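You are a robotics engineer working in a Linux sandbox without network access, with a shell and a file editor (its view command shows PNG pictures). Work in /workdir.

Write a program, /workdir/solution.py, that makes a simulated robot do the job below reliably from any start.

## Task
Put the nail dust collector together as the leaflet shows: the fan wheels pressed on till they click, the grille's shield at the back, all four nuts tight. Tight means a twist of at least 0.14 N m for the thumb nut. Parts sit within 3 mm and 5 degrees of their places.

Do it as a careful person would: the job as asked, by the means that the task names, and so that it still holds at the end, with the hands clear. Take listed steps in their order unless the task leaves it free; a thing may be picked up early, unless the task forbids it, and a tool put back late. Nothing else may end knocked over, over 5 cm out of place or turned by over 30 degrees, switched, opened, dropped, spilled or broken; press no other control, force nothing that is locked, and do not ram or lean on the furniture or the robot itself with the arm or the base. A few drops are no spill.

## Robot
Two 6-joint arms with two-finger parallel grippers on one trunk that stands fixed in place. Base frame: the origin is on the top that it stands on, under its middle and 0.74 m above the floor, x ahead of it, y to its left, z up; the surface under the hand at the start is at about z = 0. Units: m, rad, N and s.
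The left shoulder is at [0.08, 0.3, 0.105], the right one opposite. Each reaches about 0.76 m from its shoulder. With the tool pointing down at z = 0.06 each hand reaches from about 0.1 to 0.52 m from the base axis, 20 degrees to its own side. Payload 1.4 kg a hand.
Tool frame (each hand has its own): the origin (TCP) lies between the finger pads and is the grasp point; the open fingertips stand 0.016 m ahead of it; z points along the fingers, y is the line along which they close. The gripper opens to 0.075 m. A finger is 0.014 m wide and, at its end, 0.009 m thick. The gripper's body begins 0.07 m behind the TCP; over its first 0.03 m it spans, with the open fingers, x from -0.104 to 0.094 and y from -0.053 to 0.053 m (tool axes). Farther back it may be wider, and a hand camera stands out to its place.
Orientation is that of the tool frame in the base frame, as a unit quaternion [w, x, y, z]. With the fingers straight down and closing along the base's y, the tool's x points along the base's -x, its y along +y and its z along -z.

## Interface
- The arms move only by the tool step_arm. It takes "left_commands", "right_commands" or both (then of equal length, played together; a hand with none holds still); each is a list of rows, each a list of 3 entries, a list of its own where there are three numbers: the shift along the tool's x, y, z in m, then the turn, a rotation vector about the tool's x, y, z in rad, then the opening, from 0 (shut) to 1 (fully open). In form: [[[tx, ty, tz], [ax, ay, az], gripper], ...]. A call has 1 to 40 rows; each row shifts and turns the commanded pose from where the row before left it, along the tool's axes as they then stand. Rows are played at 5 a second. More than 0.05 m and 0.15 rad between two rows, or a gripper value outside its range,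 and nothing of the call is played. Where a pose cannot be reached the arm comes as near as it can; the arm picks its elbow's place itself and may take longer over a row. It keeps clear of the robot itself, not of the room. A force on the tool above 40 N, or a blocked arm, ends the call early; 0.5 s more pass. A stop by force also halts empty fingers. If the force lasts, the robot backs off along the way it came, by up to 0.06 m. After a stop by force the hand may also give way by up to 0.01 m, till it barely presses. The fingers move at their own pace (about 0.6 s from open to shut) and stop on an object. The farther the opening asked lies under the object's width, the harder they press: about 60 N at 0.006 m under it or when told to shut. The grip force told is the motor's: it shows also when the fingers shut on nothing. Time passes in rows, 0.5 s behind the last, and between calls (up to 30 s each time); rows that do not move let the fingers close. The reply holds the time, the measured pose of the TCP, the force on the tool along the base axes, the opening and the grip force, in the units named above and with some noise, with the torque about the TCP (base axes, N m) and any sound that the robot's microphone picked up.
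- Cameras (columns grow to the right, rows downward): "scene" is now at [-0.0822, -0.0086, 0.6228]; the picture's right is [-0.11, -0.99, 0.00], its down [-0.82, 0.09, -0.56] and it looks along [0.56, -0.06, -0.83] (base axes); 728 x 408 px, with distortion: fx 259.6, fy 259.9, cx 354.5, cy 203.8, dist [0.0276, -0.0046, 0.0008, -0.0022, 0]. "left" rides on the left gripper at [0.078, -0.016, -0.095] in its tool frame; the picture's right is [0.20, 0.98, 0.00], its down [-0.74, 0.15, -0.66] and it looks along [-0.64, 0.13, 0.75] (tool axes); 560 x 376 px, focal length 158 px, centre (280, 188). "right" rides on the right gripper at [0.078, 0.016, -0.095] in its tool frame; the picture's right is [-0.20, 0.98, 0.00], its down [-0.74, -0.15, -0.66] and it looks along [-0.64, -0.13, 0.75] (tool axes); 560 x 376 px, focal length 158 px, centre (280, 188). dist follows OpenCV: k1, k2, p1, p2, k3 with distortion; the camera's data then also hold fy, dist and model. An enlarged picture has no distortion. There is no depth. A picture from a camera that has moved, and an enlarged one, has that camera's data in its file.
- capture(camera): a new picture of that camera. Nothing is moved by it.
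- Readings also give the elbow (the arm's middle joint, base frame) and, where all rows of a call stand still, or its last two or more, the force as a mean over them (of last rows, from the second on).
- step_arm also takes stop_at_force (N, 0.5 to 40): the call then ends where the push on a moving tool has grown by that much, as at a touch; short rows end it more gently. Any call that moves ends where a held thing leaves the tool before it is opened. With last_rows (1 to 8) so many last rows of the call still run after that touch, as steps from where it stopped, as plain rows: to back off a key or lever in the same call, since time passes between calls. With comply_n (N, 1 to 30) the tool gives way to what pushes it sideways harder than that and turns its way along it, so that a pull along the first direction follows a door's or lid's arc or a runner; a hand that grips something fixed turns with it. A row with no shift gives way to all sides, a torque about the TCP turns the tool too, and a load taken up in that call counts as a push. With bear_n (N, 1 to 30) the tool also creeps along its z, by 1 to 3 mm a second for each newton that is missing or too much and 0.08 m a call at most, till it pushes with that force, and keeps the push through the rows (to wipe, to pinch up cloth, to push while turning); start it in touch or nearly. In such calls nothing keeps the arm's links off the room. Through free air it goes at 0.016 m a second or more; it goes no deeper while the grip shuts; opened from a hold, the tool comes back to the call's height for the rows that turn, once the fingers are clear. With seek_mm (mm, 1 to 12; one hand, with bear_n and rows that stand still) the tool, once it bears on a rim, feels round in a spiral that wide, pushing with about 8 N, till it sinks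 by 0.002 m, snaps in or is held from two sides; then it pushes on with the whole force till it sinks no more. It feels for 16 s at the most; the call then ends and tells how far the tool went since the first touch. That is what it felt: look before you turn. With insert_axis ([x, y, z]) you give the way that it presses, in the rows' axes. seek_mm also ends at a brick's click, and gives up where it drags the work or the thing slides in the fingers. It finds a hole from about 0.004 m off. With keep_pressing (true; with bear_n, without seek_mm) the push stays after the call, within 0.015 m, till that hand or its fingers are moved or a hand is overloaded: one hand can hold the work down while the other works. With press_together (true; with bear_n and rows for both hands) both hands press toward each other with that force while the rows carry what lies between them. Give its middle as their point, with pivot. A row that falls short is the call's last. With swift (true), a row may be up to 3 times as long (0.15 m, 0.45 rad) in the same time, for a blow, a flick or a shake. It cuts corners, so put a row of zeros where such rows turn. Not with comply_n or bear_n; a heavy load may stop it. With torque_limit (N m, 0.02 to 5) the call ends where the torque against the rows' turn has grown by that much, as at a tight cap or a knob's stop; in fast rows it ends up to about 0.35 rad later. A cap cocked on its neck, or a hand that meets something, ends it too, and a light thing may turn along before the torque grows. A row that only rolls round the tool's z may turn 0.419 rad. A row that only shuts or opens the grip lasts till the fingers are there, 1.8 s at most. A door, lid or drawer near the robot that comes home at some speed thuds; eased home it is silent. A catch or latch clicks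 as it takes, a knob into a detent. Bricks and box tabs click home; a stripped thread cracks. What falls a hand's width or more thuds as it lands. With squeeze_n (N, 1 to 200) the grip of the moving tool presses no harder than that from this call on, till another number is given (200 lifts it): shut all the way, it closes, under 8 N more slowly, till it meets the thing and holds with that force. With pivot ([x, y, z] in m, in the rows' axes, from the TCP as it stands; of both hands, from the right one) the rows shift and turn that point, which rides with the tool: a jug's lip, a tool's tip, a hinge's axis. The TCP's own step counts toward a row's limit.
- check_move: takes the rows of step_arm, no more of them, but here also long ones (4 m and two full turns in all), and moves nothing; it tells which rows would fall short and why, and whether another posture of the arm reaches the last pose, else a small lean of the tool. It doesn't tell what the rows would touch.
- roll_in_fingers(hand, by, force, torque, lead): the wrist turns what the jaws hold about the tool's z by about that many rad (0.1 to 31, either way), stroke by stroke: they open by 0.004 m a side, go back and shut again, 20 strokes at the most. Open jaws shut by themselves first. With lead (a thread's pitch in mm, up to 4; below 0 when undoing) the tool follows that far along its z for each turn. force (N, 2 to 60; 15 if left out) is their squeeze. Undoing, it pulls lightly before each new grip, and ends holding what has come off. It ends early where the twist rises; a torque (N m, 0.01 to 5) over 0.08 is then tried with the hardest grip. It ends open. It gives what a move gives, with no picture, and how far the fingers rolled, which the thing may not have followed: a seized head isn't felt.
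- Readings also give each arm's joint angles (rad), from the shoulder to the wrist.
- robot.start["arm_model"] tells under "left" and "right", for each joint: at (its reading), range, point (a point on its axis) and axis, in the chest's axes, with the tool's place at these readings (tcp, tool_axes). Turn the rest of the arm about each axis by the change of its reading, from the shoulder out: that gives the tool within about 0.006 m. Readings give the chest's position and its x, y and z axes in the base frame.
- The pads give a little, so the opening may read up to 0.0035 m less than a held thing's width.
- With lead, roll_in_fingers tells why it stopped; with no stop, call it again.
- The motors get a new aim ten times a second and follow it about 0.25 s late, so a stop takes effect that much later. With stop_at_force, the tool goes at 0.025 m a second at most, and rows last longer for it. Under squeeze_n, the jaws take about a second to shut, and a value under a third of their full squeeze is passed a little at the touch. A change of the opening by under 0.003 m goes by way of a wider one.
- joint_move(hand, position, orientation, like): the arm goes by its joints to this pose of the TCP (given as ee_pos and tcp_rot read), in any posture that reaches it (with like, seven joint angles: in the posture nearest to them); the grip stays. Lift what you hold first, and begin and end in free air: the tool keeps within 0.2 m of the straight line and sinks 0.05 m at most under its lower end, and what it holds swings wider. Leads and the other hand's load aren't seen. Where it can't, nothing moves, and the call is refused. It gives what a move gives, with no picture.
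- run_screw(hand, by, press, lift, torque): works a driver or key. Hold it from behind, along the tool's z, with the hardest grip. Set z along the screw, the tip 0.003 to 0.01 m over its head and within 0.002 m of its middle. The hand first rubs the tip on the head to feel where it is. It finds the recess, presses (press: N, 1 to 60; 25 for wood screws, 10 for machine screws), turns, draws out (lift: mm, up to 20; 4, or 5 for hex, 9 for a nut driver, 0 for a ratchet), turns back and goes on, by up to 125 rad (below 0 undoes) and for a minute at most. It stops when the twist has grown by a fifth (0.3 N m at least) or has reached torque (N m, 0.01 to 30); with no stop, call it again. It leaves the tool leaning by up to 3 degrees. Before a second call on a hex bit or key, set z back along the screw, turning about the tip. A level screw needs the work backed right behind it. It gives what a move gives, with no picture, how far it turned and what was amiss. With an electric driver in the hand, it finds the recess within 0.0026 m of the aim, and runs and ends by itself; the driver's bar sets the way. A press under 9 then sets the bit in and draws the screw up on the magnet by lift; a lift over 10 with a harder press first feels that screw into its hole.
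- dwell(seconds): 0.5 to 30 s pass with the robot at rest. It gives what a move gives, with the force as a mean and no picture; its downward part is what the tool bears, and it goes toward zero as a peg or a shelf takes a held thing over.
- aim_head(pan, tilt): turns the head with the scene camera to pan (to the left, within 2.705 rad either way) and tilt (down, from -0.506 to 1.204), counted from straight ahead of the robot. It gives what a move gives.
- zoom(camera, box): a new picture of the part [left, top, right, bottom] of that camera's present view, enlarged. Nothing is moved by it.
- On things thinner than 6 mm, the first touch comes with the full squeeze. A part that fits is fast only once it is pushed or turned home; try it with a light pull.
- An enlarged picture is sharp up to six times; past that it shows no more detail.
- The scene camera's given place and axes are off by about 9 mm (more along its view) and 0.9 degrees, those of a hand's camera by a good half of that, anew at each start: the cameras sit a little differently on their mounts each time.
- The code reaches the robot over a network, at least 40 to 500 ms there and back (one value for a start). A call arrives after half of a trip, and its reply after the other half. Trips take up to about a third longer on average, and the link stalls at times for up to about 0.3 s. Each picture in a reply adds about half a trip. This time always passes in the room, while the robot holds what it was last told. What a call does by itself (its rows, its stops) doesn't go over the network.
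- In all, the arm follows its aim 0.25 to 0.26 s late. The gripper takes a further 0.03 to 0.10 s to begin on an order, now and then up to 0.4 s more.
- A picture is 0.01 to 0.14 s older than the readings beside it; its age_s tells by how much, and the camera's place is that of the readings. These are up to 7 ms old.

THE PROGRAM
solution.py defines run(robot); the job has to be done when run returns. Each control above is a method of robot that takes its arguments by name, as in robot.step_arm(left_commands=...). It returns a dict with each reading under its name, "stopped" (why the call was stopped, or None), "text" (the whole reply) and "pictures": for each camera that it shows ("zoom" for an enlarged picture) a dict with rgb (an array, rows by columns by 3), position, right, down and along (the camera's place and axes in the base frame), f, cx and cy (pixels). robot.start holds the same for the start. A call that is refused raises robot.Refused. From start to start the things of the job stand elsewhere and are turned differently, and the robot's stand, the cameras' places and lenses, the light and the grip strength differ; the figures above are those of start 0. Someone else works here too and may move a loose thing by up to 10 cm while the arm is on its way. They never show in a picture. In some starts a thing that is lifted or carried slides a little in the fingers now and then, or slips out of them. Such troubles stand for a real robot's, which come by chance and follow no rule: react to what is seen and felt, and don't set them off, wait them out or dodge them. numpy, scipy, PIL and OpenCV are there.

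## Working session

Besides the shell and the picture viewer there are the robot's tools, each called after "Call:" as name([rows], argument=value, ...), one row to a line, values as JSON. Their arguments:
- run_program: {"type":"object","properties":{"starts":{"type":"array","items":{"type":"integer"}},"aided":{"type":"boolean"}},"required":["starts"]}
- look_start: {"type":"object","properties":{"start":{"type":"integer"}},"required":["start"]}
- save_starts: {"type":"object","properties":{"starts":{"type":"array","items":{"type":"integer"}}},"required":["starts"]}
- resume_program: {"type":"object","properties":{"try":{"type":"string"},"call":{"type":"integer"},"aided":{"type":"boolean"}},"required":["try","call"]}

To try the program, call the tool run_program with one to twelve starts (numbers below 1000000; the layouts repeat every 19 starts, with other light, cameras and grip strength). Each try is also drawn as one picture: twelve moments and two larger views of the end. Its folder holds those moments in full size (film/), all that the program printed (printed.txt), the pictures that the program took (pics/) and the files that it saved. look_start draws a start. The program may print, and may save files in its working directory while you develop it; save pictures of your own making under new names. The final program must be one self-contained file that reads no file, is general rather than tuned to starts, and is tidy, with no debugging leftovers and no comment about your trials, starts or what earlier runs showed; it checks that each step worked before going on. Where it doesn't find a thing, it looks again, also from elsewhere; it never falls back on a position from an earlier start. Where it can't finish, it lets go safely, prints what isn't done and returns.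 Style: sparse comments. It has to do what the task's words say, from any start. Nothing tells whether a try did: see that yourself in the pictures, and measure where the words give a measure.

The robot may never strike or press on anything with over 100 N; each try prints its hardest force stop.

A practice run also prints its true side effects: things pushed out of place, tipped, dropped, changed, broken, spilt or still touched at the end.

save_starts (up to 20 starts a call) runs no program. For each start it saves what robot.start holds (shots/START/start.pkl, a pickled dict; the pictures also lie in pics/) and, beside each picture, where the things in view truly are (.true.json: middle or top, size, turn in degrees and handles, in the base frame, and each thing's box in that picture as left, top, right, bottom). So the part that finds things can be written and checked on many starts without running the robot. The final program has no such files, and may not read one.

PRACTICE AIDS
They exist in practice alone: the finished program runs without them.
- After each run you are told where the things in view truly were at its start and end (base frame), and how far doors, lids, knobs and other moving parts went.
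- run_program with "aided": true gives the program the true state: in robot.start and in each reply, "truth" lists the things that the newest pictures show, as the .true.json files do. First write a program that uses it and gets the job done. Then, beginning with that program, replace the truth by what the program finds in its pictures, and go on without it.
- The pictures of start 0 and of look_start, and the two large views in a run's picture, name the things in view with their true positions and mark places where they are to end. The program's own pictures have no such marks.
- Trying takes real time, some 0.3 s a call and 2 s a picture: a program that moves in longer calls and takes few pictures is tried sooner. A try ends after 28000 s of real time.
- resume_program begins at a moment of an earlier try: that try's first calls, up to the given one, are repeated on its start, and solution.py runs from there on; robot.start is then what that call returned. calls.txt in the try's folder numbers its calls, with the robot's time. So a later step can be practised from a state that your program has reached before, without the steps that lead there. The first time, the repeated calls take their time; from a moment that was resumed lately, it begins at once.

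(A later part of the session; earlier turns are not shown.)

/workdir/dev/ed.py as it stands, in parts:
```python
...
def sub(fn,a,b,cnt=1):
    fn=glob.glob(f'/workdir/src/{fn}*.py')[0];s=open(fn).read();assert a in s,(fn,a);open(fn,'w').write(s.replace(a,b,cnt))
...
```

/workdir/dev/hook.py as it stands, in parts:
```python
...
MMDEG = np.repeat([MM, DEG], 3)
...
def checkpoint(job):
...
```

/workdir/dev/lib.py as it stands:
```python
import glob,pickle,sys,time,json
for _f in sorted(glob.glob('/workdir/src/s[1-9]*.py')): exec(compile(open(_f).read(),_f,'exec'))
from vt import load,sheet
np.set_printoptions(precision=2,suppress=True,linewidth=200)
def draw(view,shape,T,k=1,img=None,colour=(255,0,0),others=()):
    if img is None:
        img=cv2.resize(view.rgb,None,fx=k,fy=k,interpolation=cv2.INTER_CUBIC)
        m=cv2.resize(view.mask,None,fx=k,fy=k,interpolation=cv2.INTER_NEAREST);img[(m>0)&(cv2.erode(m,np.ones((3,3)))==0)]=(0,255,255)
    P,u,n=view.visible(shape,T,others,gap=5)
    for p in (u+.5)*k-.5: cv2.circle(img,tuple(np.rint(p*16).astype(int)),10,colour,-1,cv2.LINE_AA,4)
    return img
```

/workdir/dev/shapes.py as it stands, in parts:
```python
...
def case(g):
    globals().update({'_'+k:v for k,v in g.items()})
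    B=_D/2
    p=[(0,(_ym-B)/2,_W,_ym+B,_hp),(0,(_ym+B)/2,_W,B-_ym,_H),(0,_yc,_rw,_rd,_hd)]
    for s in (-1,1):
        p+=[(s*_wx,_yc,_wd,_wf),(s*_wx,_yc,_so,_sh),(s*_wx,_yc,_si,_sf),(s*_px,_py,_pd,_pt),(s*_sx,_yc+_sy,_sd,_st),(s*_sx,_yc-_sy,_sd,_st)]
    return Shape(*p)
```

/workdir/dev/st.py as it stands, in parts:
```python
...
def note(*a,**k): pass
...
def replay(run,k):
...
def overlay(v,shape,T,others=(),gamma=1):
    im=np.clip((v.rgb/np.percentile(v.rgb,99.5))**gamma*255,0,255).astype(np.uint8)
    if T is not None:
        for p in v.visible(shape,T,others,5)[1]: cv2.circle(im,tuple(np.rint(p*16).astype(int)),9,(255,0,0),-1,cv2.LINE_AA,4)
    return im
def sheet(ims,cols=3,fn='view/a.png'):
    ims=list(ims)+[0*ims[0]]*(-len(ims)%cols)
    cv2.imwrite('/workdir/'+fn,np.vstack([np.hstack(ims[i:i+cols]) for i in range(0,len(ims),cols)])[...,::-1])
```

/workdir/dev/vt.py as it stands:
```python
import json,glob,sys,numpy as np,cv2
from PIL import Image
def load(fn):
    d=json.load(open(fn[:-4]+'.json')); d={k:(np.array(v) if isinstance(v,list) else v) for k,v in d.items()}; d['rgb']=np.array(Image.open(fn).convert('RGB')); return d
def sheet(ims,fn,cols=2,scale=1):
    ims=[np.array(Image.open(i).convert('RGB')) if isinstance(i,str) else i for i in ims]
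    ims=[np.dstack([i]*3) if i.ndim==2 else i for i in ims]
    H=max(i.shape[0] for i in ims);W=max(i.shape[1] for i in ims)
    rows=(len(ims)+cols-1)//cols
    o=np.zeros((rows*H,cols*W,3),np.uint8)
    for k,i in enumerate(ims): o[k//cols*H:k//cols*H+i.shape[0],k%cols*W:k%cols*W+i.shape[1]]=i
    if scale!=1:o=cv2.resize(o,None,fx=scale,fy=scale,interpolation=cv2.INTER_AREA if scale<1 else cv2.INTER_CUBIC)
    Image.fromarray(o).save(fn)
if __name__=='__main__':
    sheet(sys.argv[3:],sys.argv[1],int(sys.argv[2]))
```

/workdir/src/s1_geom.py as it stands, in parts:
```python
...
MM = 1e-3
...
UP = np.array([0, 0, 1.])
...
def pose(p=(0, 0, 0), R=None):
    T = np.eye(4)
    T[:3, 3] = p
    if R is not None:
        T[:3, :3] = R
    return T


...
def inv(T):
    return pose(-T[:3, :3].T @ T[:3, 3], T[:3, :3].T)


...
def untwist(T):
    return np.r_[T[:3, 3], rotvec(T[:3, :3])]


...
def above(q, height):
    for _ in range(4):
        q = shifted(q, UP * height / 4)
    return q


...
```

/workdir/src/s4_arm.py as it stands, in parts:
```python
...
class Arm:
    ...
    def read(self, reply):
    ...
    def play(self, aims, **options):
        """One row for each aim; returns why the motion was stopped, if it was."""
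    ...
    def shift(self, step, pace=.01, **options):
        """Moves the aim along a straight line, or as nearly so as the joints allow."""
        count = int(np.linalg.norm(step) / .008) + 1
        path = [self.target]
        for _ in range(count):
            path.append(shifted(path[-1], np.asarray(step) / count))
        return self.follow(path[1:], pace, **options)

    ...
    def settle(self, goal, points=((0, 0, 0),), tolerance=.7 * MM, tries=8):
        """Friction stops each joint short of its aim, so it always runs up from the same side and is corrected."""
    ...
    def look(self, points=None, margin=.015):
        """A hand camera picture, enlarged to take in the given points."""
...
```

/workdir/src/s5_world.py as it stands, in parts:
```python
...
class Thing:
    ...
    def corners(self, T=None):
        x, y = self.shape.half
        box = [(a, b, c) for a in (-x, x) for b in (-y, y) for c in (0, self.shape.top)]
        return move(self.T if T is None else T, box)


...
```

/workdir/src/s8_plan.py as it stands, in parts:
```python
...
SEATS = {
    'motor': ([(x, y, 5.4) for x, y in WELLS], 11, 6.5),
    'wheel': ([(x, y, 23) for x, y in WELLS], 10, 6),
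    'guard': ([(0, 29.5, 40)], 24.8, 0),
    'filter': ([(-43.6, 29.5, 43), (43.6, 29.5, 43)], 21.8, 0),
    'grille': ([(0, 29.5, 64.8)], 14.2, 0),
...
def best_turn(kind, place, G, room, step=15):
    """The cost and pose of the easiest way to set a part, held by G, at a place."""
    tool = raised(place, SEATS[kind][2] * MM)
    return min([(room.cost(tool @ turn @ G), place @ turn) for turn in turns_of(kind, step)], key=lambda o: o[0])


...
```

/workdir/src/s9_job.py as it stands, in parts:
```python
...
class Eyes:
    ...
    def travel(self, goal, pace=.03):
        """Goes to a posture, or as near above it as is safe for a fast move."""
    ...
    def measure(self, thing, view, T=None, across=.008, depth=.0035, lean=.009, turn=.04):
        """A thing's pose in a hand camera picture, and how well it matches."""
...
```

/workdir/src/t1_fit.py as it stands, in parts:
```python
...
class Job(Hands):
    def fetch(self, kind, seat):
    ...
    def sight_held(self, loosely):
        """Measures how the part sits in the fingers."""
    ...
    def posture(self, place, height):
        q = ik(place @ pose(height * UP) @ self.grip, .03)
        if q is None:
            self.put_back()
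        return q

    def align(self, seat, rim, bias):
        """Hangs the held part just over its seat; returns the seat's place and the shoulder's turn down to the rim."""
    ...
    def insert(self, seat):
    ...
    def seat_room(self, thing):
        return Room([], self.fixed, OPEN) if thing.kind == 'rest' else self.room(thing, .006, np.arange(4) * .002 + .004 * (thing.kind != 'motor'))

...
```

```bash
cd /workdir; cat src/t1*.py; cat dev/hook.py dev/mk.py dev/e12.py dev/st.py dev/l.sh dev/tr.py dev/o.py
```

```text
TRIALS = [(0, 0), (0, 0), (1.5, 0), (0, 1.5), (-1.5, 0), (0, -1.5), (2, 2), (-2, -2), (2, -2), (-2, 2)]


class Job(Hands):
    def fetch(self, kind, seat):
        for _ in range(7):
            if not self.loose(kind):
                self.survey()
            if not self.loose(kind):
                self.search(kind)
            thing = min(self.loose(kind), key=lambda t: abs(reach_of(t.T) - .25))
            self.bring_near(thing)
            holds = self.holds(thing, self.case.T @ seat)
            note('fetch', kind, thing.T[:2, 3] / MM, [round(c, 1) for c, _ in holds[:3]])
            if not holds:
                self.stow(thing)
                continue
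            if kind == 'grille':
                self.preview(seat @ holds[0][1])
            if self.pick(thing, holds[0][1]):
                return thing
        raise Trouble(f'the {kind} could not be picked up')

    def sight_held(self, loosely):
        """Measures how the part sits in the fingers."""
        arm, thing = self.arm, self.held
        self.check_held()
        view = arm.look(thing.corners(arm.tool @ inv(self.grip)), .035 if thing.kind == 'nut' else .008)
        camera = inv(arm.mount)
        for slack in (1, 5) if loosely else (.4, 1, 5):
            spread = np.array([1.5 * MM, .6 * MM, 1.5 * MM, .7 * DEG, 2 * DEG, .5 * DEG]) * [slack, 1, slack, 1, slack, 1]
            spread = np.sqrt(adjoint(self.grip) ** 2 @ spread ** 2)
            if thing.shape.round:
                spread[5] = .001
            seen, quality, _ = locate(view, thing.shape, camera @ inv(self.grip), spread, 2 * slack * MM * view.f / .125, self.occluders(view, thing))
            note('held', slack, round(quality, 2), untwist(inv(self.grip) @ inv(seen) @ camera) / MMDEG, pic=(view, thing.shape, seen))
            if quality > (.3 if thing.kind == 'nut' else GOOD):
                self.grip = inv(seen) @ camera
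                return
        self.put_back()

    def put_back(self):
        kind = self.held.kind
        self.put(self.held.T)
        raise Trouble(f'the {kind} sits badly in the fingers')

    def sight_case(self, across=.003):
        view = self.arm.look(self.case.corners(), .005)
        for across in (across, .012):
            T, quality = self.measure(self.case, view, across=across, turn=across * 4)
            if self.held is not None and self.held.kind == 'grille':
                if quality > GOOD and apart(T, self.seen) < .009:
                    return self.seen
            elif quality > GOOD:
                self.set_case(T)
                return T
        raise Trouble('the case is not where it was')

    def preview(self, tool):
        """The grille will hide the case, so the empty hand measures it from the same posture beforehand."""
        q = above(ik(self.case.T @ tool), .02)
        self.travel(q)
        self.arm.settle(q, tolerance=2 * MM)
        self.sight_case()
        self.seen = self.sight_case(.0015)

    def height(self, place):
        return move(inv(place), (self.arm.tool @ inv(self.grip))[:3, 3])[2]

    def posture(self, place, height):
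        q = ik(place @ pose(height * UP) @ self.grip, .03)
        if q is None:
            self.put_back()
        return q

    def align(self, seat, rim, bias):
        """Hangs the held part just over its seat; returns the seat's place and the shoulder's turn down to the rim."""
        arm, sole = self.arm, self.held.shape.sole
        place = self.sight_case() @ seat
        for attempt in range(5):
            q = self.posture(place @ bias, rim)
            lift = dip(q, .005)
            heights = np.arange(self.height(place) - rim, .015, -.01)
            if len(heights):
                arm.follow([above(q, h) - arm.lag + RUN_UP / 2 for h in heights], .012)
            miss = arm.settle(q - lift, move(inv(self.grip), sole[::7]), .45 * MM)
            self.sight_held(False)
            place = self.sight_case(.0015) @ seat
            off = move(inv(place @ bias) @ fk(arm.q + lift) @ inv(self.grip), sole) - sole
            if self.held.shape.round:
                off = off.mean(0, keepdims=True)
            note('hover', round(miss / MM, 2), untwist(inv(place) @ fk(arm.q + lift) @ inv(self.grip)) / MMDEG)
            if np.abs(off[:, :2]).max() < (.55 + .15 * attempt) * MM:
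                break
        return place, lift

    def lower(self, place, lift, bottom):
        """Lowers the held part till it is down or meets something; returns its height over the place."""
        arm = self.arm
        state = lambda tag: note(tag, untwist(inv(place) @ arm.tool @ inv(self.grip)) / MMDEG, arm.reply['right_wrist_force'], arm.reply['right_moment'], arm.heard)
        wanted = self.height(place) - .012
        arm.play([arm.aim + lift * k for k in (.4, .8, 1.2, 1.6, 2, 2.4)])
        state('dipped')
        while self.height(place) - wanted < .004 and wanted > bottom - .002:
            wanted = max(wanted - .005, bottom - .003)
            arm.follow([self.posture(place, wanted) - arm.lag], .003)
            state('lowered')
        return self.height(place)

    def insert(self, seat):
        arm, thing, kind = self.arm, self.held, self.held.kind
        rim, slack = np.array(SEATS[kind][1:]) * MM
        arm.shift(UP * .03)
        self.sight_held(True)
        cost, place = best_turn(kind, self.case.T @ seat, self.grip, self.seat_room(thing), 3)
        note('turn', round(cost, 1))
        if cost == np.inf:
            self.put_back()
        seat = inv(self.case.T) @ place
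        clear = max(.088 - seat[2, 3], rim + .015)
        self.travel(above(self.posture(place, 0), clear))
        arm.settle(above(self.posture(place, 0), clear), tolerance=2 * MM)
        self.check_held()
        state = lambda tag: note(tag, untwist(inv(place) @ arm.tool @ inv(self.grip)) / MMDEG, arm.reply['right_wrist_force'], arm.reply['right_moment'], arm.heard)
        arm.heard = ''
        for x, y in TRIALS:
            bias = flat(x * MM, y * MM)
            place, lift = self.align(seat, rim, bias)
            if self.lower(place @ bias, lift, slack) < slack + (rim - slack) / 2 or kind == 'nut':
                break
            arm.follow([arm.q, above(arm.q, .01)], .008)
        else:
            self.put_back()
        place = self.sight_case(.0015) @ seat
        T, quality = self.measure(thing, arm.look(thing.corners(arm.tool @ inv(self.grip)), .008), arm.tool @ inv(self.grip), .002, .003, .03, .02)
        note('BOTTOM', kind, quality, untwist(inv(place) @ T) / MMDEG)
        if kind == 'nut':
            self.screw(place)
        thing.seat = seat
        self.release(.006, clear)
        case = self.sight_case()
        T, quality = self.measure(thing, arm.look(thing.corners(), .008), case @ seat, .002, .003, .03, .02)
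        note('seated', kind, round(quality, 2), untwist(inv(case @ seat) @ T) / MMDEG)
        if kind == 'wheel' and 'snap' not in arm.heard:
            self.click(thing)

    def click(self, wheel):
        """Presses on the hub with the shut fingertips."""
        arm = self.arm
        G = pose((wheel.shape.top + TIP) * UP, DOWN)
        q = ik(best_turn('wheel', wheel.T, G, self.room(wheel, -width_of('wheel')), 5)[1] @ G)
        arm.opening = 0
        self.travel(above(q, .035))
        lift = dip(q, .007)
        arm.follow([q - lift + RUN_UP], .015)
        arm.settle(q - lift, [[0, 0, TIP]], MM)
        hover = arm.aim
        arm.play([hover + lift * k for k in (.4, .8, 1.2)])
        for force in (4, 10, 16, 22):
            stopped = arm.play([hover + lift * 1.2 + lead(q, -force * UP)] * 2)
            note('click', force, arm.heard)
            if stopped or 'snap' in arm.heard:
                break
        arm.follow([q - lift, above(q, .045)], .01)

    def seat_room(self, thing):
        return Room([], self.fixed, OPEN) if thing.kind == 'rest' else self.room(thing, .006, np.arange(4) * .002 + .004 * (thing.kind != 'motor'))

    def screw(self, place):
        arm = self.arm
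        for _ in range(8):
            arm.read(self.robot.roll_in_fingers(hand='right', by=6, force=15, torque=.2, lead=.8))
            arm.adrift = True
            note('rolled', untwist(inv(place) @ arm.tool @ inv(self.grip)) / MMDEG, arm.gap / MM, arm.reply['right_wrist_force'], arm.reply['stopped'], [l for l in arm.reply['text'].split('\n') if not l.startswith(('left', 'right', 'chest', 'head ', 'clock'))])
            self.measure(self.held, arm.look(self.held.corners(place), .015), arm.tool @ inv(self.grip), .002, .003, .03, .02)
            if arm.reply['stopped']:
                break
        arm.aim = arm.reading.copy()

    def step(self, kind, index):
        seat = pose(np.array(SEATS[kind][0][index]) * MM)
        thing = self.fetch(kind, seat)
        self.insert(seat)
        self.seated[kind, index] = thing

    def prepare(self):
        self.survey()
        self.calibrate(5)
        self.survey(anchored=True)
        self.move_case()

    def work(self):
        if not self.calibration.sights:
            self.prepare()
            checkpoint(self)
        self.fixed = np.maximum(Relief([self.leaflet], None, .006).map, robot_relief(self.arm))
        for kind, index in ORDER:
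            if (kind, index) not in self.seated:
                self.step(kind, index)
                checkpoint(self)


def run(robot):
    Job(robot).work()


import pickle as _pickle, time as _time, base64 as _b64, zlib as _zlib, traceback as _tb
np.set_printoptions(precision=1, suppress=True, linewidth=200)
MMDEG = np.repeat([MM, DEG], 3)
class Logged:
    def __init__(s, robot, n=0):
        s._r = robot; s.start = robot.start; s.Refused = robot.Refused; s.n = n; s.clock = 0; s.log = []
    def __getattr__(s, name):
        f = getattr(s._r, name)
        def g(**k):
            s.n += 1
            r = f(**k); s.clock = r.get('clock', s.clock)
            s.log.append((s.n, name, k, {a: b for a, b in r.items() if a != 'pictures'}))
            if r.get('stopped'): note('STOPPED', name, r['stopped'])
            for line in r['text'].split('\n'):
                if 'thud' in line or 'crack' in line: note('HEARD', line)
            return r
        return g
_L = None
_file = open('log.txt', 'w')
_count = [0]
def note(*a, pic=None):
    tag = ''
    if pic:
        view, shape, T = pic; im = view.rgb.copy(); _count[0] += 1
        im[(view.mask > 0) & (cv2.erode(view.mask, np.ones((3, 3))) == 0)] = (0, 255, 255)
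        try:
            for p in view.visible(shape, T, (), 5)[1]: cv2.circle(im, tuple(np.rint(p * 16).astype(int)), 9, (255, 0, 0), -1, cv2.LINE_AA, 4)
        except Exception: pass
        tag = f'#{_count[0]}'; cv2.imwrite(f'o{_count[0]:03d}.jpg', im[..., ::-1], [cv2.IMWRITE_JPEG_QUALITY, 90])
        if DEV.get('views', 1): _views.append((_count[0], _L.n, view.T, view.f, view.centre, T, _job and _job.arm.gap, _job and _job.arm.mount))
    print(f'{_L.n} {_L.clock:.0f}s', *a, tag, file=_file, flush=True)
_views = []
_job = None
def checkpoint(job):
    robot = job.robot; job.robot = job.arm.robot = None; reply = job.arm.reply; job.arm.reply = {k: v for k, v in reply.items() if k != 'pictures'}
    def plain(o, seen):
        if isinstance(o, (Eyes, Arm, Calibration, Thing)):
            if id(o) in seen: return ('@ref', seen[id(o)])
            seen[id(o)] = len(seen); k = seen[id(o)]
            return ('@obj', type(o).__name__, k, {a: plain(b, seen) for a, b in o.__dict__.items() if a != 'shape'})
        if isinstance(o, list): return [plain(x, seen) for x in o]
        if isinstance(o, dict): return {a: plain(b, seen) for a, b in o.items()}
        return o
    whole = {k: (v if k != 'rgb' else v * 0) for k, v in robot.start['pictures']['right'].items()}
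    open(f'state{_L.n}.z', 'wb').write(_zlib.compress(_pickle.dumps((_L.n, plain(job, {}), whole)), 9))
    job.robot = job.arm.robot = robot
    note('CHECKPOINT', len(job.seated))
    if len(job.seated) >= DEV.get('until', 99): raise KeyboardInterrupt
def _restore(o, seen):
    if isinstance(o, tuple) and o and isinstance(o[0], str) and o[0] == '@ref': return seen[o[1]]
    if isinstance(o, tuple) and o and isinstance(o[0], str) and o[0] == '@obj':
        x = seen[o[2]] = object.__new__(globals()[o[1]])
        for a, b in o[3].items(): setattr(x, a, _restore(b, seen))
        if o[1] == 'Thing': x.shape = SHAPES[x.kind]
        return x
    if isinstance(o, list): return [_restore(x, seen) for x in o]
    if isinstance(o, dict): return {a: _restore(b, seen) for a, b in o.items()}
    return o
def run(robot):
    global _L, _job
    t = _time.time(); _L = Logged(robot)
    if DEV.get('state'):
        _L.n, state, whole = _pickle.loads(_zlib.decompress(_b64.b64decode(DEV['state'])))
        _L.start = dict(robot.start, pictures={'right': whole})
        _job = _restore(state, {}); _job.robot = _job.arm.robot = _L; _job.calibration.apply()
        _job.arm.heard = ''
    else:
        _job = Job(_L)
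    try: (experiment if 'experiment' in globals() else Job.work)(_job)
    except KeyboardInterrupt: pass
    except Exception:
        note(_tb.format_exc()); print(_tb.format_exc()[-300:])
    finally:
        _pickle.dump((_L.log, _views), open('log.pkl', 'wb')); note('real', round(_time.time() - t), 'cpu', round(_time.process_time()))
import sys,glob,base64
DEV={};extra=''
for a in sys.argv[1:]:
    k,v=a.split('=')
    if k=='state': DEV[k]=base64.b64encode(open(v,'rb').read()).decode()
    elif k=='exp': extra=open(v).read()
    else: DEV[k]=eval(v)
s=''.join(open(f).read() for f in sorted(glob.glob('/workdir/src/[st][1-9]*.py')))
open('/workdir/solution.py','w').write(s+f'\n\nDEV = {DEV!r}\n'+open('/workdir/dev/hook.py').read()+extra)
def experiment(job):
    arm = job.arm
    def say(tag):
        r = arm.reply; T = arm.tool
        note(tag, (move(inv(job.case.T) @ T, [0, 0, TIP])) / MM, 'F', T[:3, :3].T @ r['right_wrist_force'], 'M', 100 * T[:3, :3].T @ r['right_moment'], job.sounds())
    for index in (0, 1):
        thing = job.seated['wheel', index]
        G = pose([0, 0, .016 + TIP], DOWN)
        cost, place = best_turn('wheel', thing.T, G, job.room(thing, -.0233), 5)
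        q = ik(place @ G)
        arm.opening = 0
        job.travel(above(q, .04))
        arm.follow([above(q, h) + RUN_UP for h in (.025, .015)], .015)
        lift = dip(q, .005)
        arm.settle(q - lift, [[0, 0, TIP]])
        say('hover')
        arm.play([arm.aim + lift * k for k in (.5, 1, 1.5)])
        say('dip')
        if index == 0:
            base = arm.aim.copy()
            for force in (5, 10, 15, 20, 25, 30, 34, 38):
                arm.play([base + lead(arm.q, -force * UP)] * 2)
                say(f'lead {force}')
                if arm.adrift or job.sounds(): break
            job.measure(thing, arm.look(thing.corners(), .008), None, .002, .003, .03, .02)
            if not arm.adrift: arm.play([(arm.aim + base) / 2, base])
        else:
            for force in (10, 18, 24, 30):
                arm.read(job.robot.step_arm(right_commands=[[[0, 0, 0], [0, 0, 0], 0]] * 15, bear_n=force))
                say(f'bear {force}')
                if job.sounds(): break
            job.measure(thing, arm.look(thing.corners(), .008), None, .002, .003, .03, .02)
            arm.aim = arm.reading.copy()
        arm.shift(UP * .05)
        job.measure(thing, arm.look(thing.corners(), .008), None, .002, .003, .03, .02)
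from lib import *
import zlib
for _f in sorted(glob.glob('/workdir/src/t[1-9]*.py')): exec(compile(open(_f).read(),_f,'exec'))
_h=open('/workdir/dev/hook.py').read();exec(_h[_h.index('def _restore'):_h.index('def run')])
MMDEG=np.repeat([MM,DEG],3)
def note(*a,**k): pass
def state(fn):
    n,s,w=pickle.loads(zlib.decompress(open(fn,'rb').read()));j=_restore(s,{});j.calibration.apply();return j
def replay(run,k):
    log,views=pickle.load(open(run+'/log.pkl','rb'));_,n,T,f,c,seen,gap,mount=[v for v in views if v[0]==k][0]
    calls=[l[0] for l in log if l[1] in('zoom','capture')];fns=sorted(glob.glob(run+'/pics/*.png'),key=lambda x:int(x.split('/')[-1].split('_')[0]))[-len(calls):]
    fn=fns[max(i for i,c in enumerate(calls) if c<=n)]
    v=View(load(fn));v.T=T
    for side in (-1, 1):
        v.cover(move(inv(mount), np.array([(x, side * (gap / MM / 2 + y), z) for z, xs, ys in ((18, (-9, 9), (0, 5)), (-20, (-45, 14), (0, 10)), (-66, (-70, 17), (0, 27))) for x in xs for y in ys]) * MM))
    return v,seen,[l for l in log if l[0]<=n and 'right_ee_pos' in l[3]][-1][3]

def truth(run,k,name):
    log,views=pickle.load(open(run+'/log.pkl','rb'));n=[v for v in views if v[0]==k][0][1]
    r=[l for l in log if l[0]<=n and l[1] in('zoom','capture')][-1][3]
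    return [t for t in r['truth'] if t['name'].endswith(name)]
def overlay(v,shape,T,others=(),gamma=1):
    im=np.clip((v.rgb/np.percentile(v.rgb,99.5))**gamma*255,0,255).astype(np.uint8)
    if T is not None:
        for p in v.visible(shape,T,others,5)[1]: cv2.circle(im,tuple(np.rint(p*16).astype(int)),9,(255,0,0),-1,cv2.LINE_AA,4)
    return im
def sheet(ims,cols=3,fn='view/a.png'):
    ims=list(ims)+[0*ims[0]]*(-len(ims)%cols)
    cv2.imwrite('/workdir/'+fn,np.vstack([np.hstack(ims[i:i+cols]) for i in range(0,len(ims),cols)])[...,::-1])
#!/bin/bash
# l.sh run-prefix [from-line] 
for d in /workdir/runs/$1*; do echo "== $d"; grep -v -e '^  ' -e '^ *$' -e ' survey ' -e ' calibrate ' -e ' sight ' $d/log.txt | sed 's/np.float64//g; s/"right joints allow[^"]*"//; s/  */ /g; s/\[ /[/g' | cut -c1-${3:-170} | tail -n ${2:-60}; done
import pickle,sys,numpy as np
L,V=pickle.load(open(f'/workdir/runs/{sys.argv[1]}/log.pkl','rb'))
lo,hi=int(sys.argv[2]),int(sys.argv[3]); names=sys.argv[4:]
for n,name,k,r in L:
    if lo<=n<=hi and 'truth' in r and name in('zoom','capture') :
        print(n,name,'; '.join(f"{t['name'][-6:]} {np.round(np.array(t['centre'])*1000).astype(int).tolist()} z{t['foot_top_z']} yaw{t['yaw']} tilt{t['tilt']}" for t in r['truth'] if any(x in t['name'] for x in names)))
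import sys,glob
sys.path.insert(0,'/workdir/dev')
from vt import sheet
r=sorted(glob.glob(f'/workdir/runs/{sys.argv[1]}*'))[-1];n=[int(x) for x in sys.argv[2:]]
sheet([f'{r}/o{i:03d}.jpg' for i in n],'/workdir/view/a.png',min(3,len(n)) if len(n)!=4 else 2)
```

```bash
cd /workdir; ls view runs | head -80; dev/l.sh 027 40 400; python3 - <<'E'
import json
d=json.load(open('shots/2/pics/000_scene.true.json')) if __import__('os').path.exists('shots/2/pics/000_scene.true.json') else None
print(json.dumps(d)[:3000] if d else __import__('os').listdir('shots/2'))
E
```

```text
runs:
002_start0
003_start0
004_start0
005_start0
005_start1
005_start2
006_start0
006_start7
006_start9
007_start0
007_start7
008_start7
009_start2
009_start7
010_start0
010_start7
011_start0
012_start19
012_start20
012_start21
012_start22
012_start23
012_start24
012_start25
012_start26
012_start27
012_start28
013_start2
014_start2
014_start4
015_start0
015_start11
015_start14
015_start2
015_start7
015_start9
016_start2
016_start7
017_start2
018_start2
019_start2
020_start2
021_start2
022_start2
023_start2
024_start2
025_start2
026_start2
027_start2

view:
a.png
b.png
c.png
cal.pkl
case.pkl
fits.pkl
layouts.png
m0.png
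m1.png
m2.png
== /workdir/runs/027_start2
470 772s held 1 0.85 [0.2 0.1 0.5 -0.3 0.3 -0.1] #6
470 772s turn 0.2 
475 782s measure case 0.86 [-0.2 0.3 0.4 -0.2 0.4 -0.1] #7
485 799s held 0.4 0.78 [0. -0.3 0.7 -0.5 -0.1 -0.1] #8
486 799s measure case 0.75 [1.3 0.9 0.1 -0.1 0.2 0.1] #9
486 799s hover 0.7 [0.1 0.3 14.9 0.3 -0.1 0.1] 
487 802s dipped [0.3 0.5 5. 2. -0.4 0.1] [0.0, -0.2, -0.6] [-0.05, 0.05, -0.05] 
488 803s lowered [-0.6 -1.8 0. 0.8 -0.2 0. ] [3.3, 2.7, 2.2] [-0.25, 0.09, -0.04] 
489 804s lowered [-0.5 -1.6 -0.2 0.8 -0.1 0.1] [5.4, 2.7, 5.1] [-0.24, 0.17, -0.03] 
490 805s lowered [-0.4 -1.8 -0.3 0.6 -0.1 -0. ] [3.5, 1.5, 6.7] [-0.26, 0.16, -0.02] 
491 805s measure case 0.75 [-0. -0.8 -1.2 0.1 0.3 0. ] #10
492 805s measure grille 0.78 [-0. 0. -0. 0.2 0.1 -0.1] #11
492 805s BOTTOM grille 0.7772258621992922 [-0.4 -1.7 -0.3 0.8 -0. -0.1] 
496 812s measure case 0.72 [-0.3 0.3 -0.2 0.3 0.2 0. ] #12
497 812s measure grille 0.78 [-0.1 -1. 0. 0.6 0.1 -0.1] #13
497 812s seated grille 0.78 [-0.1 -1. 0. 0.6 0.1 -0.1] 
497 812s CHECKPOINT 8 
497 812s fetch nut [172.5 -92.4] [(2.0), (2.0), (2.1)] 
500 823s measure nut 0.61 [1.9 -2.2 -0.1 -0.7 -0.4 -0.6] #14
503 828s at grasp nut 1.0 [-0.1 0.3 0.5 -0.5 -0.6 -0.1] [-0.2 -0.4 0.3 -0.1 0.5 -0. ] 
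504 829s grip 20.7 53.5 [0.1 0. 1.1 -0. -0.4 -0. ] 
506 831s held 1 0.61 [2.8 0.2 -3.2 -0.9 -0.3 -0.1] #15
506 831s turn 2.0 
511 840s measure case 0.64 [-0.4 -4. 1. -0.1 0.4 -0.1] #16
516 848s held 0.4 0.62 [-0.1 0.1 0.1 0.1 0.2 -0. ] #17
517 848s measure case 0.64 [1.3 1.8 -0.2 1. -0.2 0.3] #18
517 848s hover 0.55 [0.4 -0.3 12.6 1.3 -0.5 -0.5] 
518 852s dipped [0.8 -0.3 10.4 1.1 -0.4 -0.2] [0.5, 0.7, 4.3] [-0.02, -0.01, -0.07] 
519 852s measure case 0.71 [-1. 0.6 -0.4 0.8 -0.1 0.1] #19
520 852s measure nut 0.44 [-0.3 -0.5 0.7 -0. 0.2 0.2] #20
520 852s BOTTOM nut 0.441542332901912 [-0.3 -0.1 11. 0.9 -0.1 -0.1] 
521 876s STOPPED roll_in_fingers the grip shut on nothing 
521 876s HEARD heard: thud 
521 876s rolled [0.6 -7. 3.9 -7.1 1. -130. ] 4.199999999999999 [1.6, -0.7, -0.8] the grip shut on nothing ['heard: thud', 'fingers rolled: 1.92', 'strokes: 2', 'stopped: the grip shut on nothing'] 
522 876s measure nut 0.16 [0.2 -4.1 -1.4 -0.7 0.1 -1. ] #21
526 880s measure case 0.72 [2.5 1.4 1.6 0.7 -0. -0.3] #22
527 880s measure nut 0.14 [-14. -0.1 -1.6 -1.8 -0.1 -0.9] #23
527 880s seated nut 0.14 [-14. -0.1 -1.6 -1.8 -0.1 -0.9] 
527 880s CHECKPOINT 9 
527 880s real 204 cpu 29 
{"time_s": 0.0, "things": [{"name": "dust collector case", "centre": [0.486, -0.269, 0.041], "size": [0.22, 0.165, 0.081], "yaw": 143.0, "tilt": 0, "foot_top_z": [0.0, 0.081], "box": [276, 101, 335, 161]}, {"name": "fan motor", "centre": [0.291, 0.009, 0.014], "size": [0.032, 0.032, 0.028], "yaw": -33.0, "tilt": 0, "foot_top_z": [0.0, 0.028], "box": [251, 213, 265, 226]}, {"name": "pleated filter", "centre": [0.548, -0.476, 0.011], "size": [0.079, 0.084, 0.021], "yaw": 134.0, "tilt": 0, "foot_top_z": [0.0, 0.021], "box": [340, 91, 353, 109]}, {"name": "fan motor", "centre": [0.264, -0.107, 0.014], "size":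 [0.032, 0.032, 0.028], "yaw": -133.0, "tilt": 0, "foot_top_z": [0.0, 0.028], "box": [294, 198, 306, 211]}, {"name": "pleated filter", "centre": [0.657, -0.524, 0.011], "size": [0.079, 0.084, 0.021], "yaw": 145.0, "tilt": 0, "foot_top_z": [0.0, 0.021], "box": [332, 72, 342, 88]}, {"name": "fan guard", "centre": [0.486, -0.584, 0.011], "size": [0.17, 0.084, 0.022], "yaw": -54.0, "tilt": 0, "foot_top_z": [0.0, 0.022]}, {"name": "top grille", "centre": [0.317, -0.406, 0.014], "size": [0.22, 0.106, 0.028], "yaw": 141.0, "tilt": 0, "foot_top_z": [0.0, 0.028], "box": [354, 123, 379, 175]}, {"name": "wrist rest", "centre": [0.713, -0.428, 0.018], "size": [0.194, 0.047, 0.035], "yaw": 135.0, "tilt": 0, "foot_top_z": [0.0, 0.035], "box": [321, 61, 325, 76]}, {"name": "fan wheel", "centre": [0.19, -0.23, 0.008], "size": [0.073, 0.073, 0.016], "yaw": -34.0, "tilt": 0, "foot_top_z": [0.0, 0.016], "box": [338, 190, 363, 213]}, {"name": "fan wheel", "centre": [0.063, -0.103, 0.008], "size": [0.073, 0.073, 0.016], "yaw": -21.0, "tilt": 0, "foot_top_z": [0.0, 0.016], "box": [325, 249, 354, 279]}, {"name": "thumb nut", "centre": [0.348, -0.121, 0.008], "size": [0.022, 0.022, 0.016], "yaw": -135.0, "tilt": 0, "foot_top_z": [0.0, 0.017], "box": [286, 178, 294, 186]}, {"name": "thumb nut", "centre": [0.403, -0.017, 0.008], "size": [0.022, 0.022, 0.016], "yaw": 113.0, "tilt": 0, "foot_top_z": [0.0, 0.017], "box": [245, 183, 255, 191]}, {"name": "thumb nut", "centre": [0.231, -0.154, 0.008], "size": [0.022, 0.022, 0.016], "yaw": -58.0, "tilt": 0, "foot_top_z": [0.0, 0.017], "box": [316, 200, 325, 209]}, {"name": "thumb nut", "centre": [0.171, -0.094, 0.008], "size": [0.022, 0.022, 0.016], "yaw": 83.0, "tilt": 0, "foot_top_z": [0.0, 0.017], "box": [309, 227, 318, 237]}, {"name": "bamboo tray",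 "centre": [0.288, 0.391, 0.015], "size": [0.3, 0.36, 0.03], "yaw": 45.0, "tilt": 0, "foot_top_z": [0.0, 0.03], "box": [-30, 227, 200, 419]}, {"name": "dust collector leaflet", "centre": [0.242, -0.609, 0.133], "size": [0.42, 0.193, 0.265], "yaw": 132.0, "tilt": 0, "foot_top_z": [0.0, 0.265], "box": [402, 13, 492, 191]}]}
```

View /workdir/start0/pics/000_scene.png

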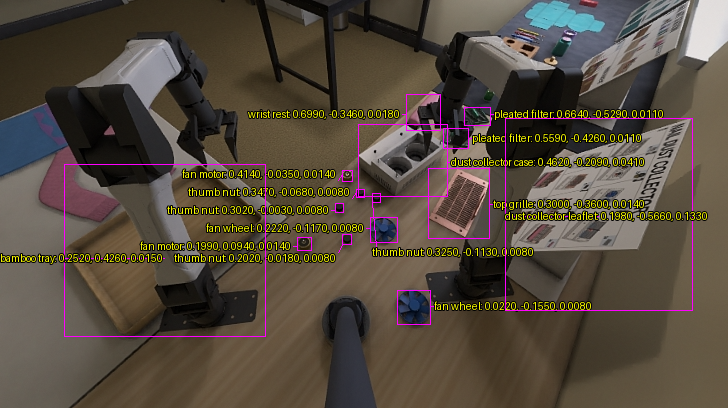

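```bash
cd /workdir; python3 dev/o.py 027_start2 14 15 16 17 18 19 20 21 23; ls runs/027_start2 runs/027_start2/pics | head -60; python3 - <<'E'
import pickle
L,V=pickle.load(open('/workdir/runs/027_start2/log.pkl','rb'))
for n,name,k,r in L:
    if n in(518,521): print(n,name,k if name!='step_arm' else '',r['text'])
E
```

```text
runs/027_start2:
calls.txt
film
film.png
log.pkl
log.txt
o001.jpg
o002.jpg
o003.jpg
o004.jpg
o005.jpg
o006.jpg
o007.jpg
o008.jpg
o009.jpg
o010.jpg
o011.jpg
o012.jpg
o013.jpg
o014.jpg
o015.jpg
o016.jpg
o017.jpg
o018.jpg
o019.jpg
o020.jpg
o021.jpg
o022.jpg
o023.jpg
pics
printed.txt
solution.py
state497.z
state527.z

runs/027_start2/pics:
493_zoom.json
493_zoom.png
496_zoom.json
496_zoom.png
502_zoom.json
502_zoom.png
506_zoom.json
506_zoom.png
507_zoom.json
507_zoom.png
510_zoom.json
510_zoom.png
518_zoom.json
518_zoom.png
523_zoom.json
523_zoom.png
533_zoom.json
533_zoom.png
534_zoom.json
534_zoom.png
539_zoom.json
539_zoom.png
540_zoom.json
540_zoom.png
518 step_arm  clock: 852.0
left_ee_pos: [0.3972, 0.2951, 0.1266]
left_tcp_rot: [-0.009, 0.0, 1.0, -0.003]
left_wrist_force: [0.6, -0.3, 0.7]
left_moment: [-0.03, -0.02, 0.0]
left_finger_gap: 0.0751
left_grip_force: 0.0
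left_joint angles: [0.01, 0.447, 0.0, 1.272, 1.44, 1.564, 0.01]
left_elbow: [0.1945, 0.3004, 0.3431]
right_ee_pos: [0.4356, -0.2734, 0.1035]
right_tcp_rot: [0.062, -0.081, 0.995, 0.003]
right_wrist_force: [0.5, 0.7, 4.3]
right_moment: [-0.02, -0.01, -0.07]
right_finger_gap: 0.0207
right_grip_force: 53.6
right_joint angles: [0.077, 0.464, 0.0, 1.323, 1.23, 1.564, -0.086]
right_elbow: [0.1992, -0.2883, 0.3411]
right joints allow a turn about the tool's z of: [2.269, -1.92]
chest position: [0.0, -0.0, 0.105]
chest axes: [[1.0, 0.0, 0.0001], [0.0, 1.0, 0.0], [-0.0001, 0.0, 1.0]]
head pan, tilt: [-0.45, 0.949]
521 roll_in_fingers {'hand': 'right', 'by': 6, 'force': 15, 'torque': 0.2, 'lead': 0.8} clock: 875.6
left_ee_pos: [0.3972, 0.2951, 0.1266]
left_tcp_rot: [-0.009, 0.0, 1.0, -0.003]
left_wrist_force: [0.8, -0.1, -0.5]
left_mean force: [0.48, 0.12, 0.34]
left_moment: [0.07, 0.04, 0.03]
left_finger_gap: 0.0751
left_grip_force: 0.0
left_joint angles: [0.01, 0.447, 0.0, 1.272, 1.44, 1.564, 0.01]
left_elbow: [0.1945, 0.3004, 0.3431]
right_ee_pos: [0.4315, -0.2752, 0.1014]
right_tcp_rot: [-0.011, 0.867, 0.496, 0.031]
right_wrist_force: [1.6, -0.7, -0.8]
right_mean force: [0.28, 0.09, 0.18]
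right_moment: [-0.06, -0.02, -0.04]
right_finger_gap: 0.0042
right_grip_force: 12.8
right_joint angles: [-0.061, 0.262, 0.0, 1.635, 1.204, 1.518, 2.04]
right_elbow: [0.1481, -0.3054, 0.3583]
chest position: [0.0, -0.0, 0.105]
chest axes: [[1.0, 0.0, 0.0], [0.0, 1.0, 0.0], [0.0, 0.0, 1.0]]
head pan, tilt: [-0.45, 0.949]
heard: thud
fingers rolled: 1.92
strokes: 2
stopped: the grip shut on nothing
```

View /workdir/view/a.png

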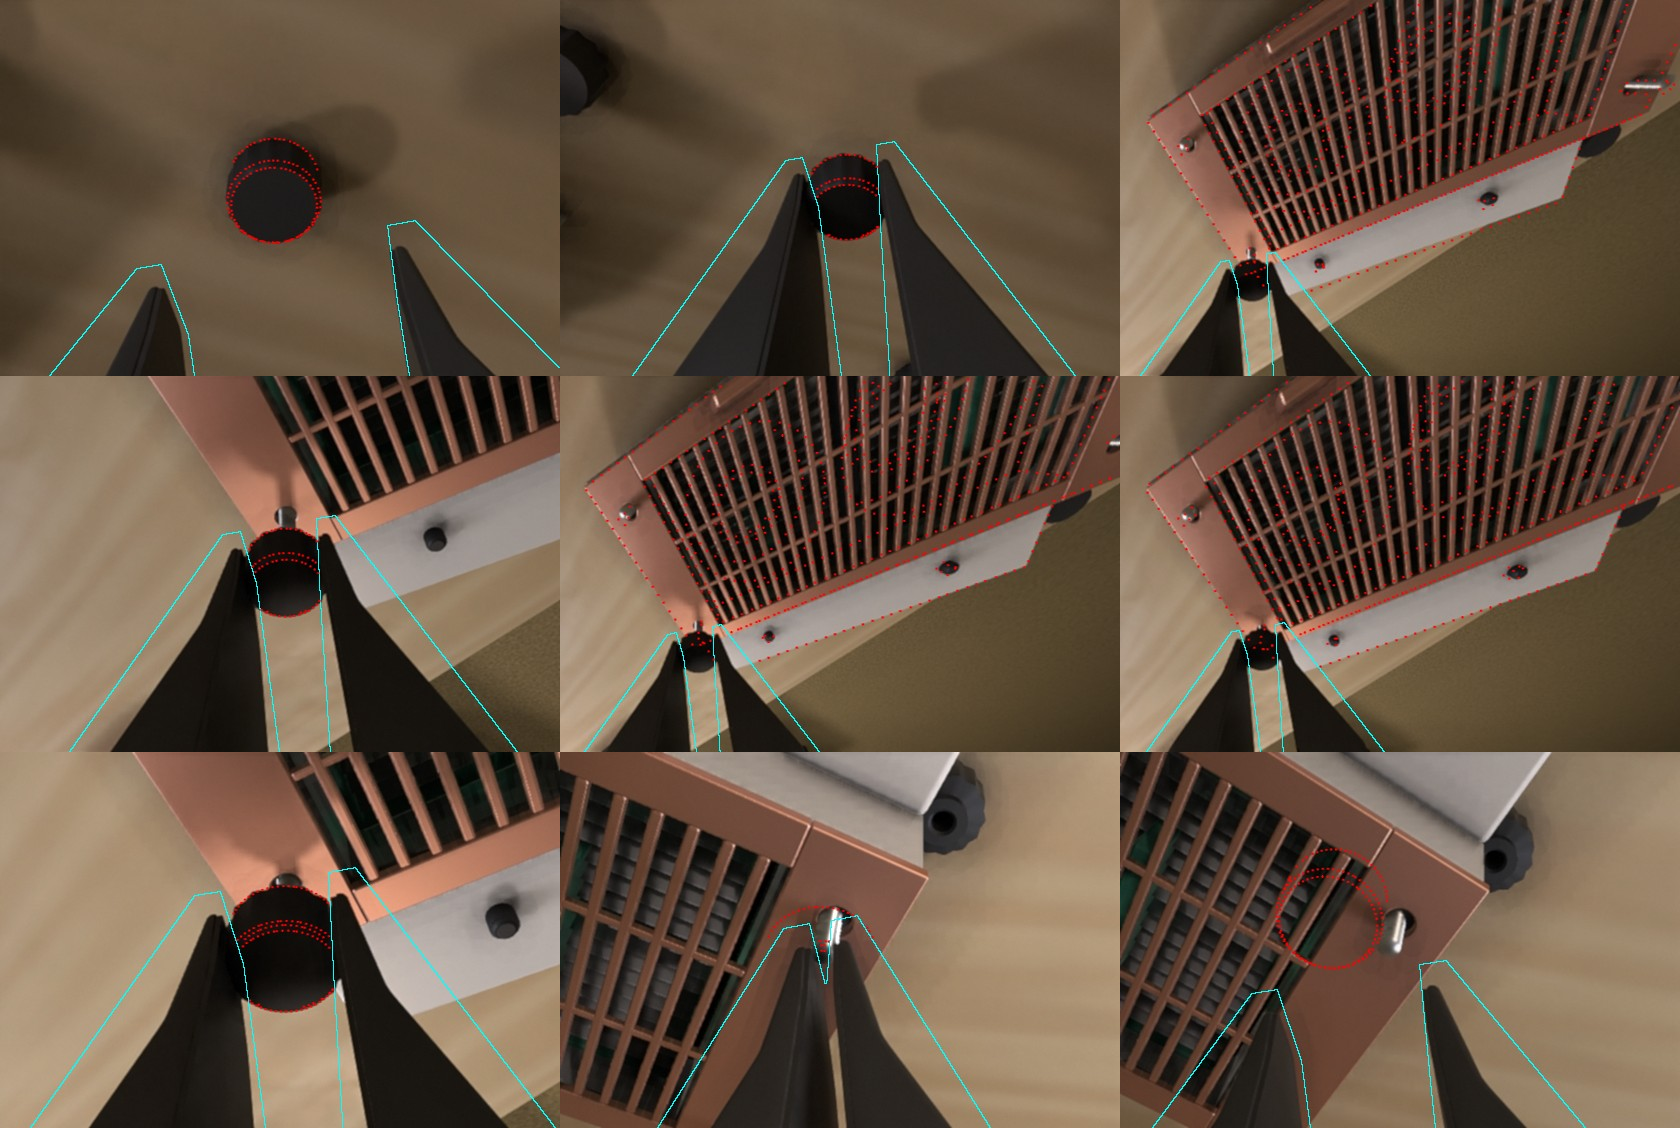

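```bash
cd /workdir; ls runs/027_start2/pics | grep png | tr '\n' ' '; cat > /tmp/a.py <<'E'
import sys; sys.path.insert(0,'/workdir/dev')
from st import *
ims=[]
for k,box in ((21,(330,10,450,120)),(21,(220,130,340,240)),(17,(220,110,360,250)),(20,(200,110,370,280)),(14,(205,125,345,255)),(15,(215,130,355,260))):
    v,seen,r=replay('runs/027_start2',k)
    im=overlay(v,None,None,gamma=.5)[box[1]:box[3],box[0]:box[2]]
    ims.append(cv2.resize(im,(500,480),interpolation=cv2.INTER_CUBIC)); print(k,v.f,seen[:3,3])
sheet(ims)
E
python3 /tmp/a.py
```

```text
493_zoom.png 496_zoom.png 502_zoom.png 506_zoom.png 507_zoom.png 510_zoom.png 518_zoom.png 523_zoom.png 533_zoom.png 534_zoom.png 539_zoom.png 540_zoom.png 545_zoom.png 546_zoom.png 549_zoom.png 555_zoom.png 560_zoom.png 565_zoom.png 566_zoom.png 568_zoom.png 569_zoom.png 572_zoom.png 576_zoom.png 577_zoom.png 21 712.5 [-0.   -0.01  0.14]
21 712.5 [-0.   -0.01  0.14]
17 502.9 [-0.   -0.01  0.14]
20 712.5 [-0.   -0.01  0.14]
14 712.5 [-0.   -0.04  0.17]
15 487.4 [-0.   -0.01  0.14]
```

View /workdir/view/a.png

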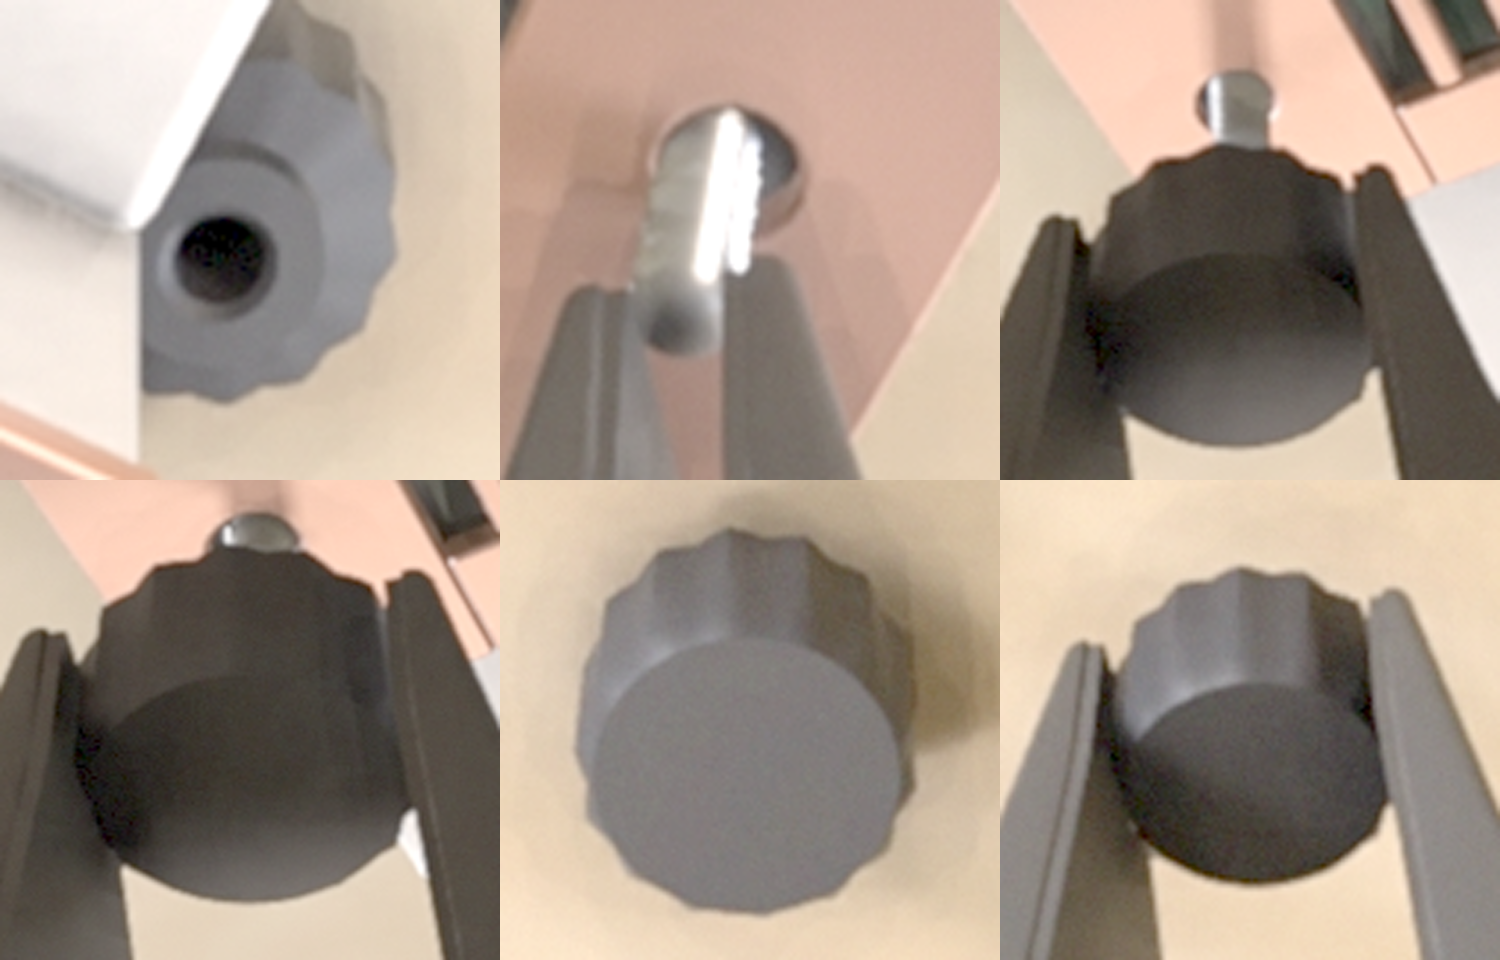

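```bash
cd /workdir; cat > /tmp/p.py <<'E'
import sys; sys.path.insert(0,'/workdir/dev')
from ed import *
sub('t1','''        view = self.arm.look(self.case.corners(), .005)
        for across in (across, .012):
            T, quality = self.measure(self.case, view, across=across, turn=across * 4)
''','''        view = self.arm.look(self.case.corners(), .005)
        lid = self.seated.get(('grille', 0))
        for across in (across, .012):
            T, quality = self.measure(lid or self.case, view, across=across, turn=across * 4)
            T = T @ inv(lid.seat) if lid else T
''')
E
python3 /tmp/p.py; cat dev/ed.py; cat > dev/e13.py <<'E'
def say(job, tag, place):
    arm = job.arm; r = arm.reply
    extra = [l for l in r['text'].split('\n') if not l.startswith(('left', 'right', 'chest', 'head ', 'clock'))]
    note(tag, untwist(inv(place) @ arm.tool @ inv(job.grip)) / MMDEG, round(arm.gap / MM, 1), r['right_wrist_force'], r['right_moment'], extra)
def peek(job):
    arm = job.arm
    job.measure(job.held, arm.look(job.held.corners(arm.tool @ inv(job.grip)), .015), arm.tool @ inv(job.grip), .002, .003, .03, .02)
def experiment(job):
    arm = job.arm
    seat = pose(np.array(SEATS['nut'][0][0]) * MM)
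    thing = job.fetch('nut', seat)
    rim = .0112
    arm.shift(UP * .03)
    job.sight_held(True)
    cost, place = best_turn('nut', job.case.T @ seat, job.grip, job.seat_room(thing), 3)
    seat = inv(job.case.T) @ place
    clear = rim + .02
    job.travel(above(job.posture(place, 0), clear))
    arm.settle(above(job.posture(place, 0), clear), tolerance=2 * MM)
    peek(job)
    place, lift = job.align(seat, rim, np.eye(4))
    job.place = place
    peek(job)
    checkpoint(job)
    arm.play([arm.aim + lift * k for k in (.4, .8, 1.2, 1.6, 2, 2.4)])
    say(job, 'dip', place); peek(job)
    checkpoint(job)
    arm.read(job.robot.step_arm(right_commands=[[[0, 0, 0], [0, 0, 0], 0]] * 5, bear_n=6, seek_mm=4))
    say(job, 'seek', place); peek(job)
    checkpoint(job)
E
python3 dev/mk.py state=runs/027_start2/state497.z exp=dev/e13.py
```

```text
import glob
def sub(fn,a,b,cnt=1):
    fn=glob.glob(f'/workdir/src/{fn}*.py')[0];s=open(fn).read();assert a in s,(fn,a);open(fn,'w').write(s.replace(a,b,cnt))
def between(fn,a,b,new):
    fn=glob.glob(f'/workdir/src/{fn}*.py')[0];s=open(fn).read();i=s.index(a);j=s.index(b,i+1) if b else len(s);open(fn,'w').write(s[:i]+new+s[j:])
```

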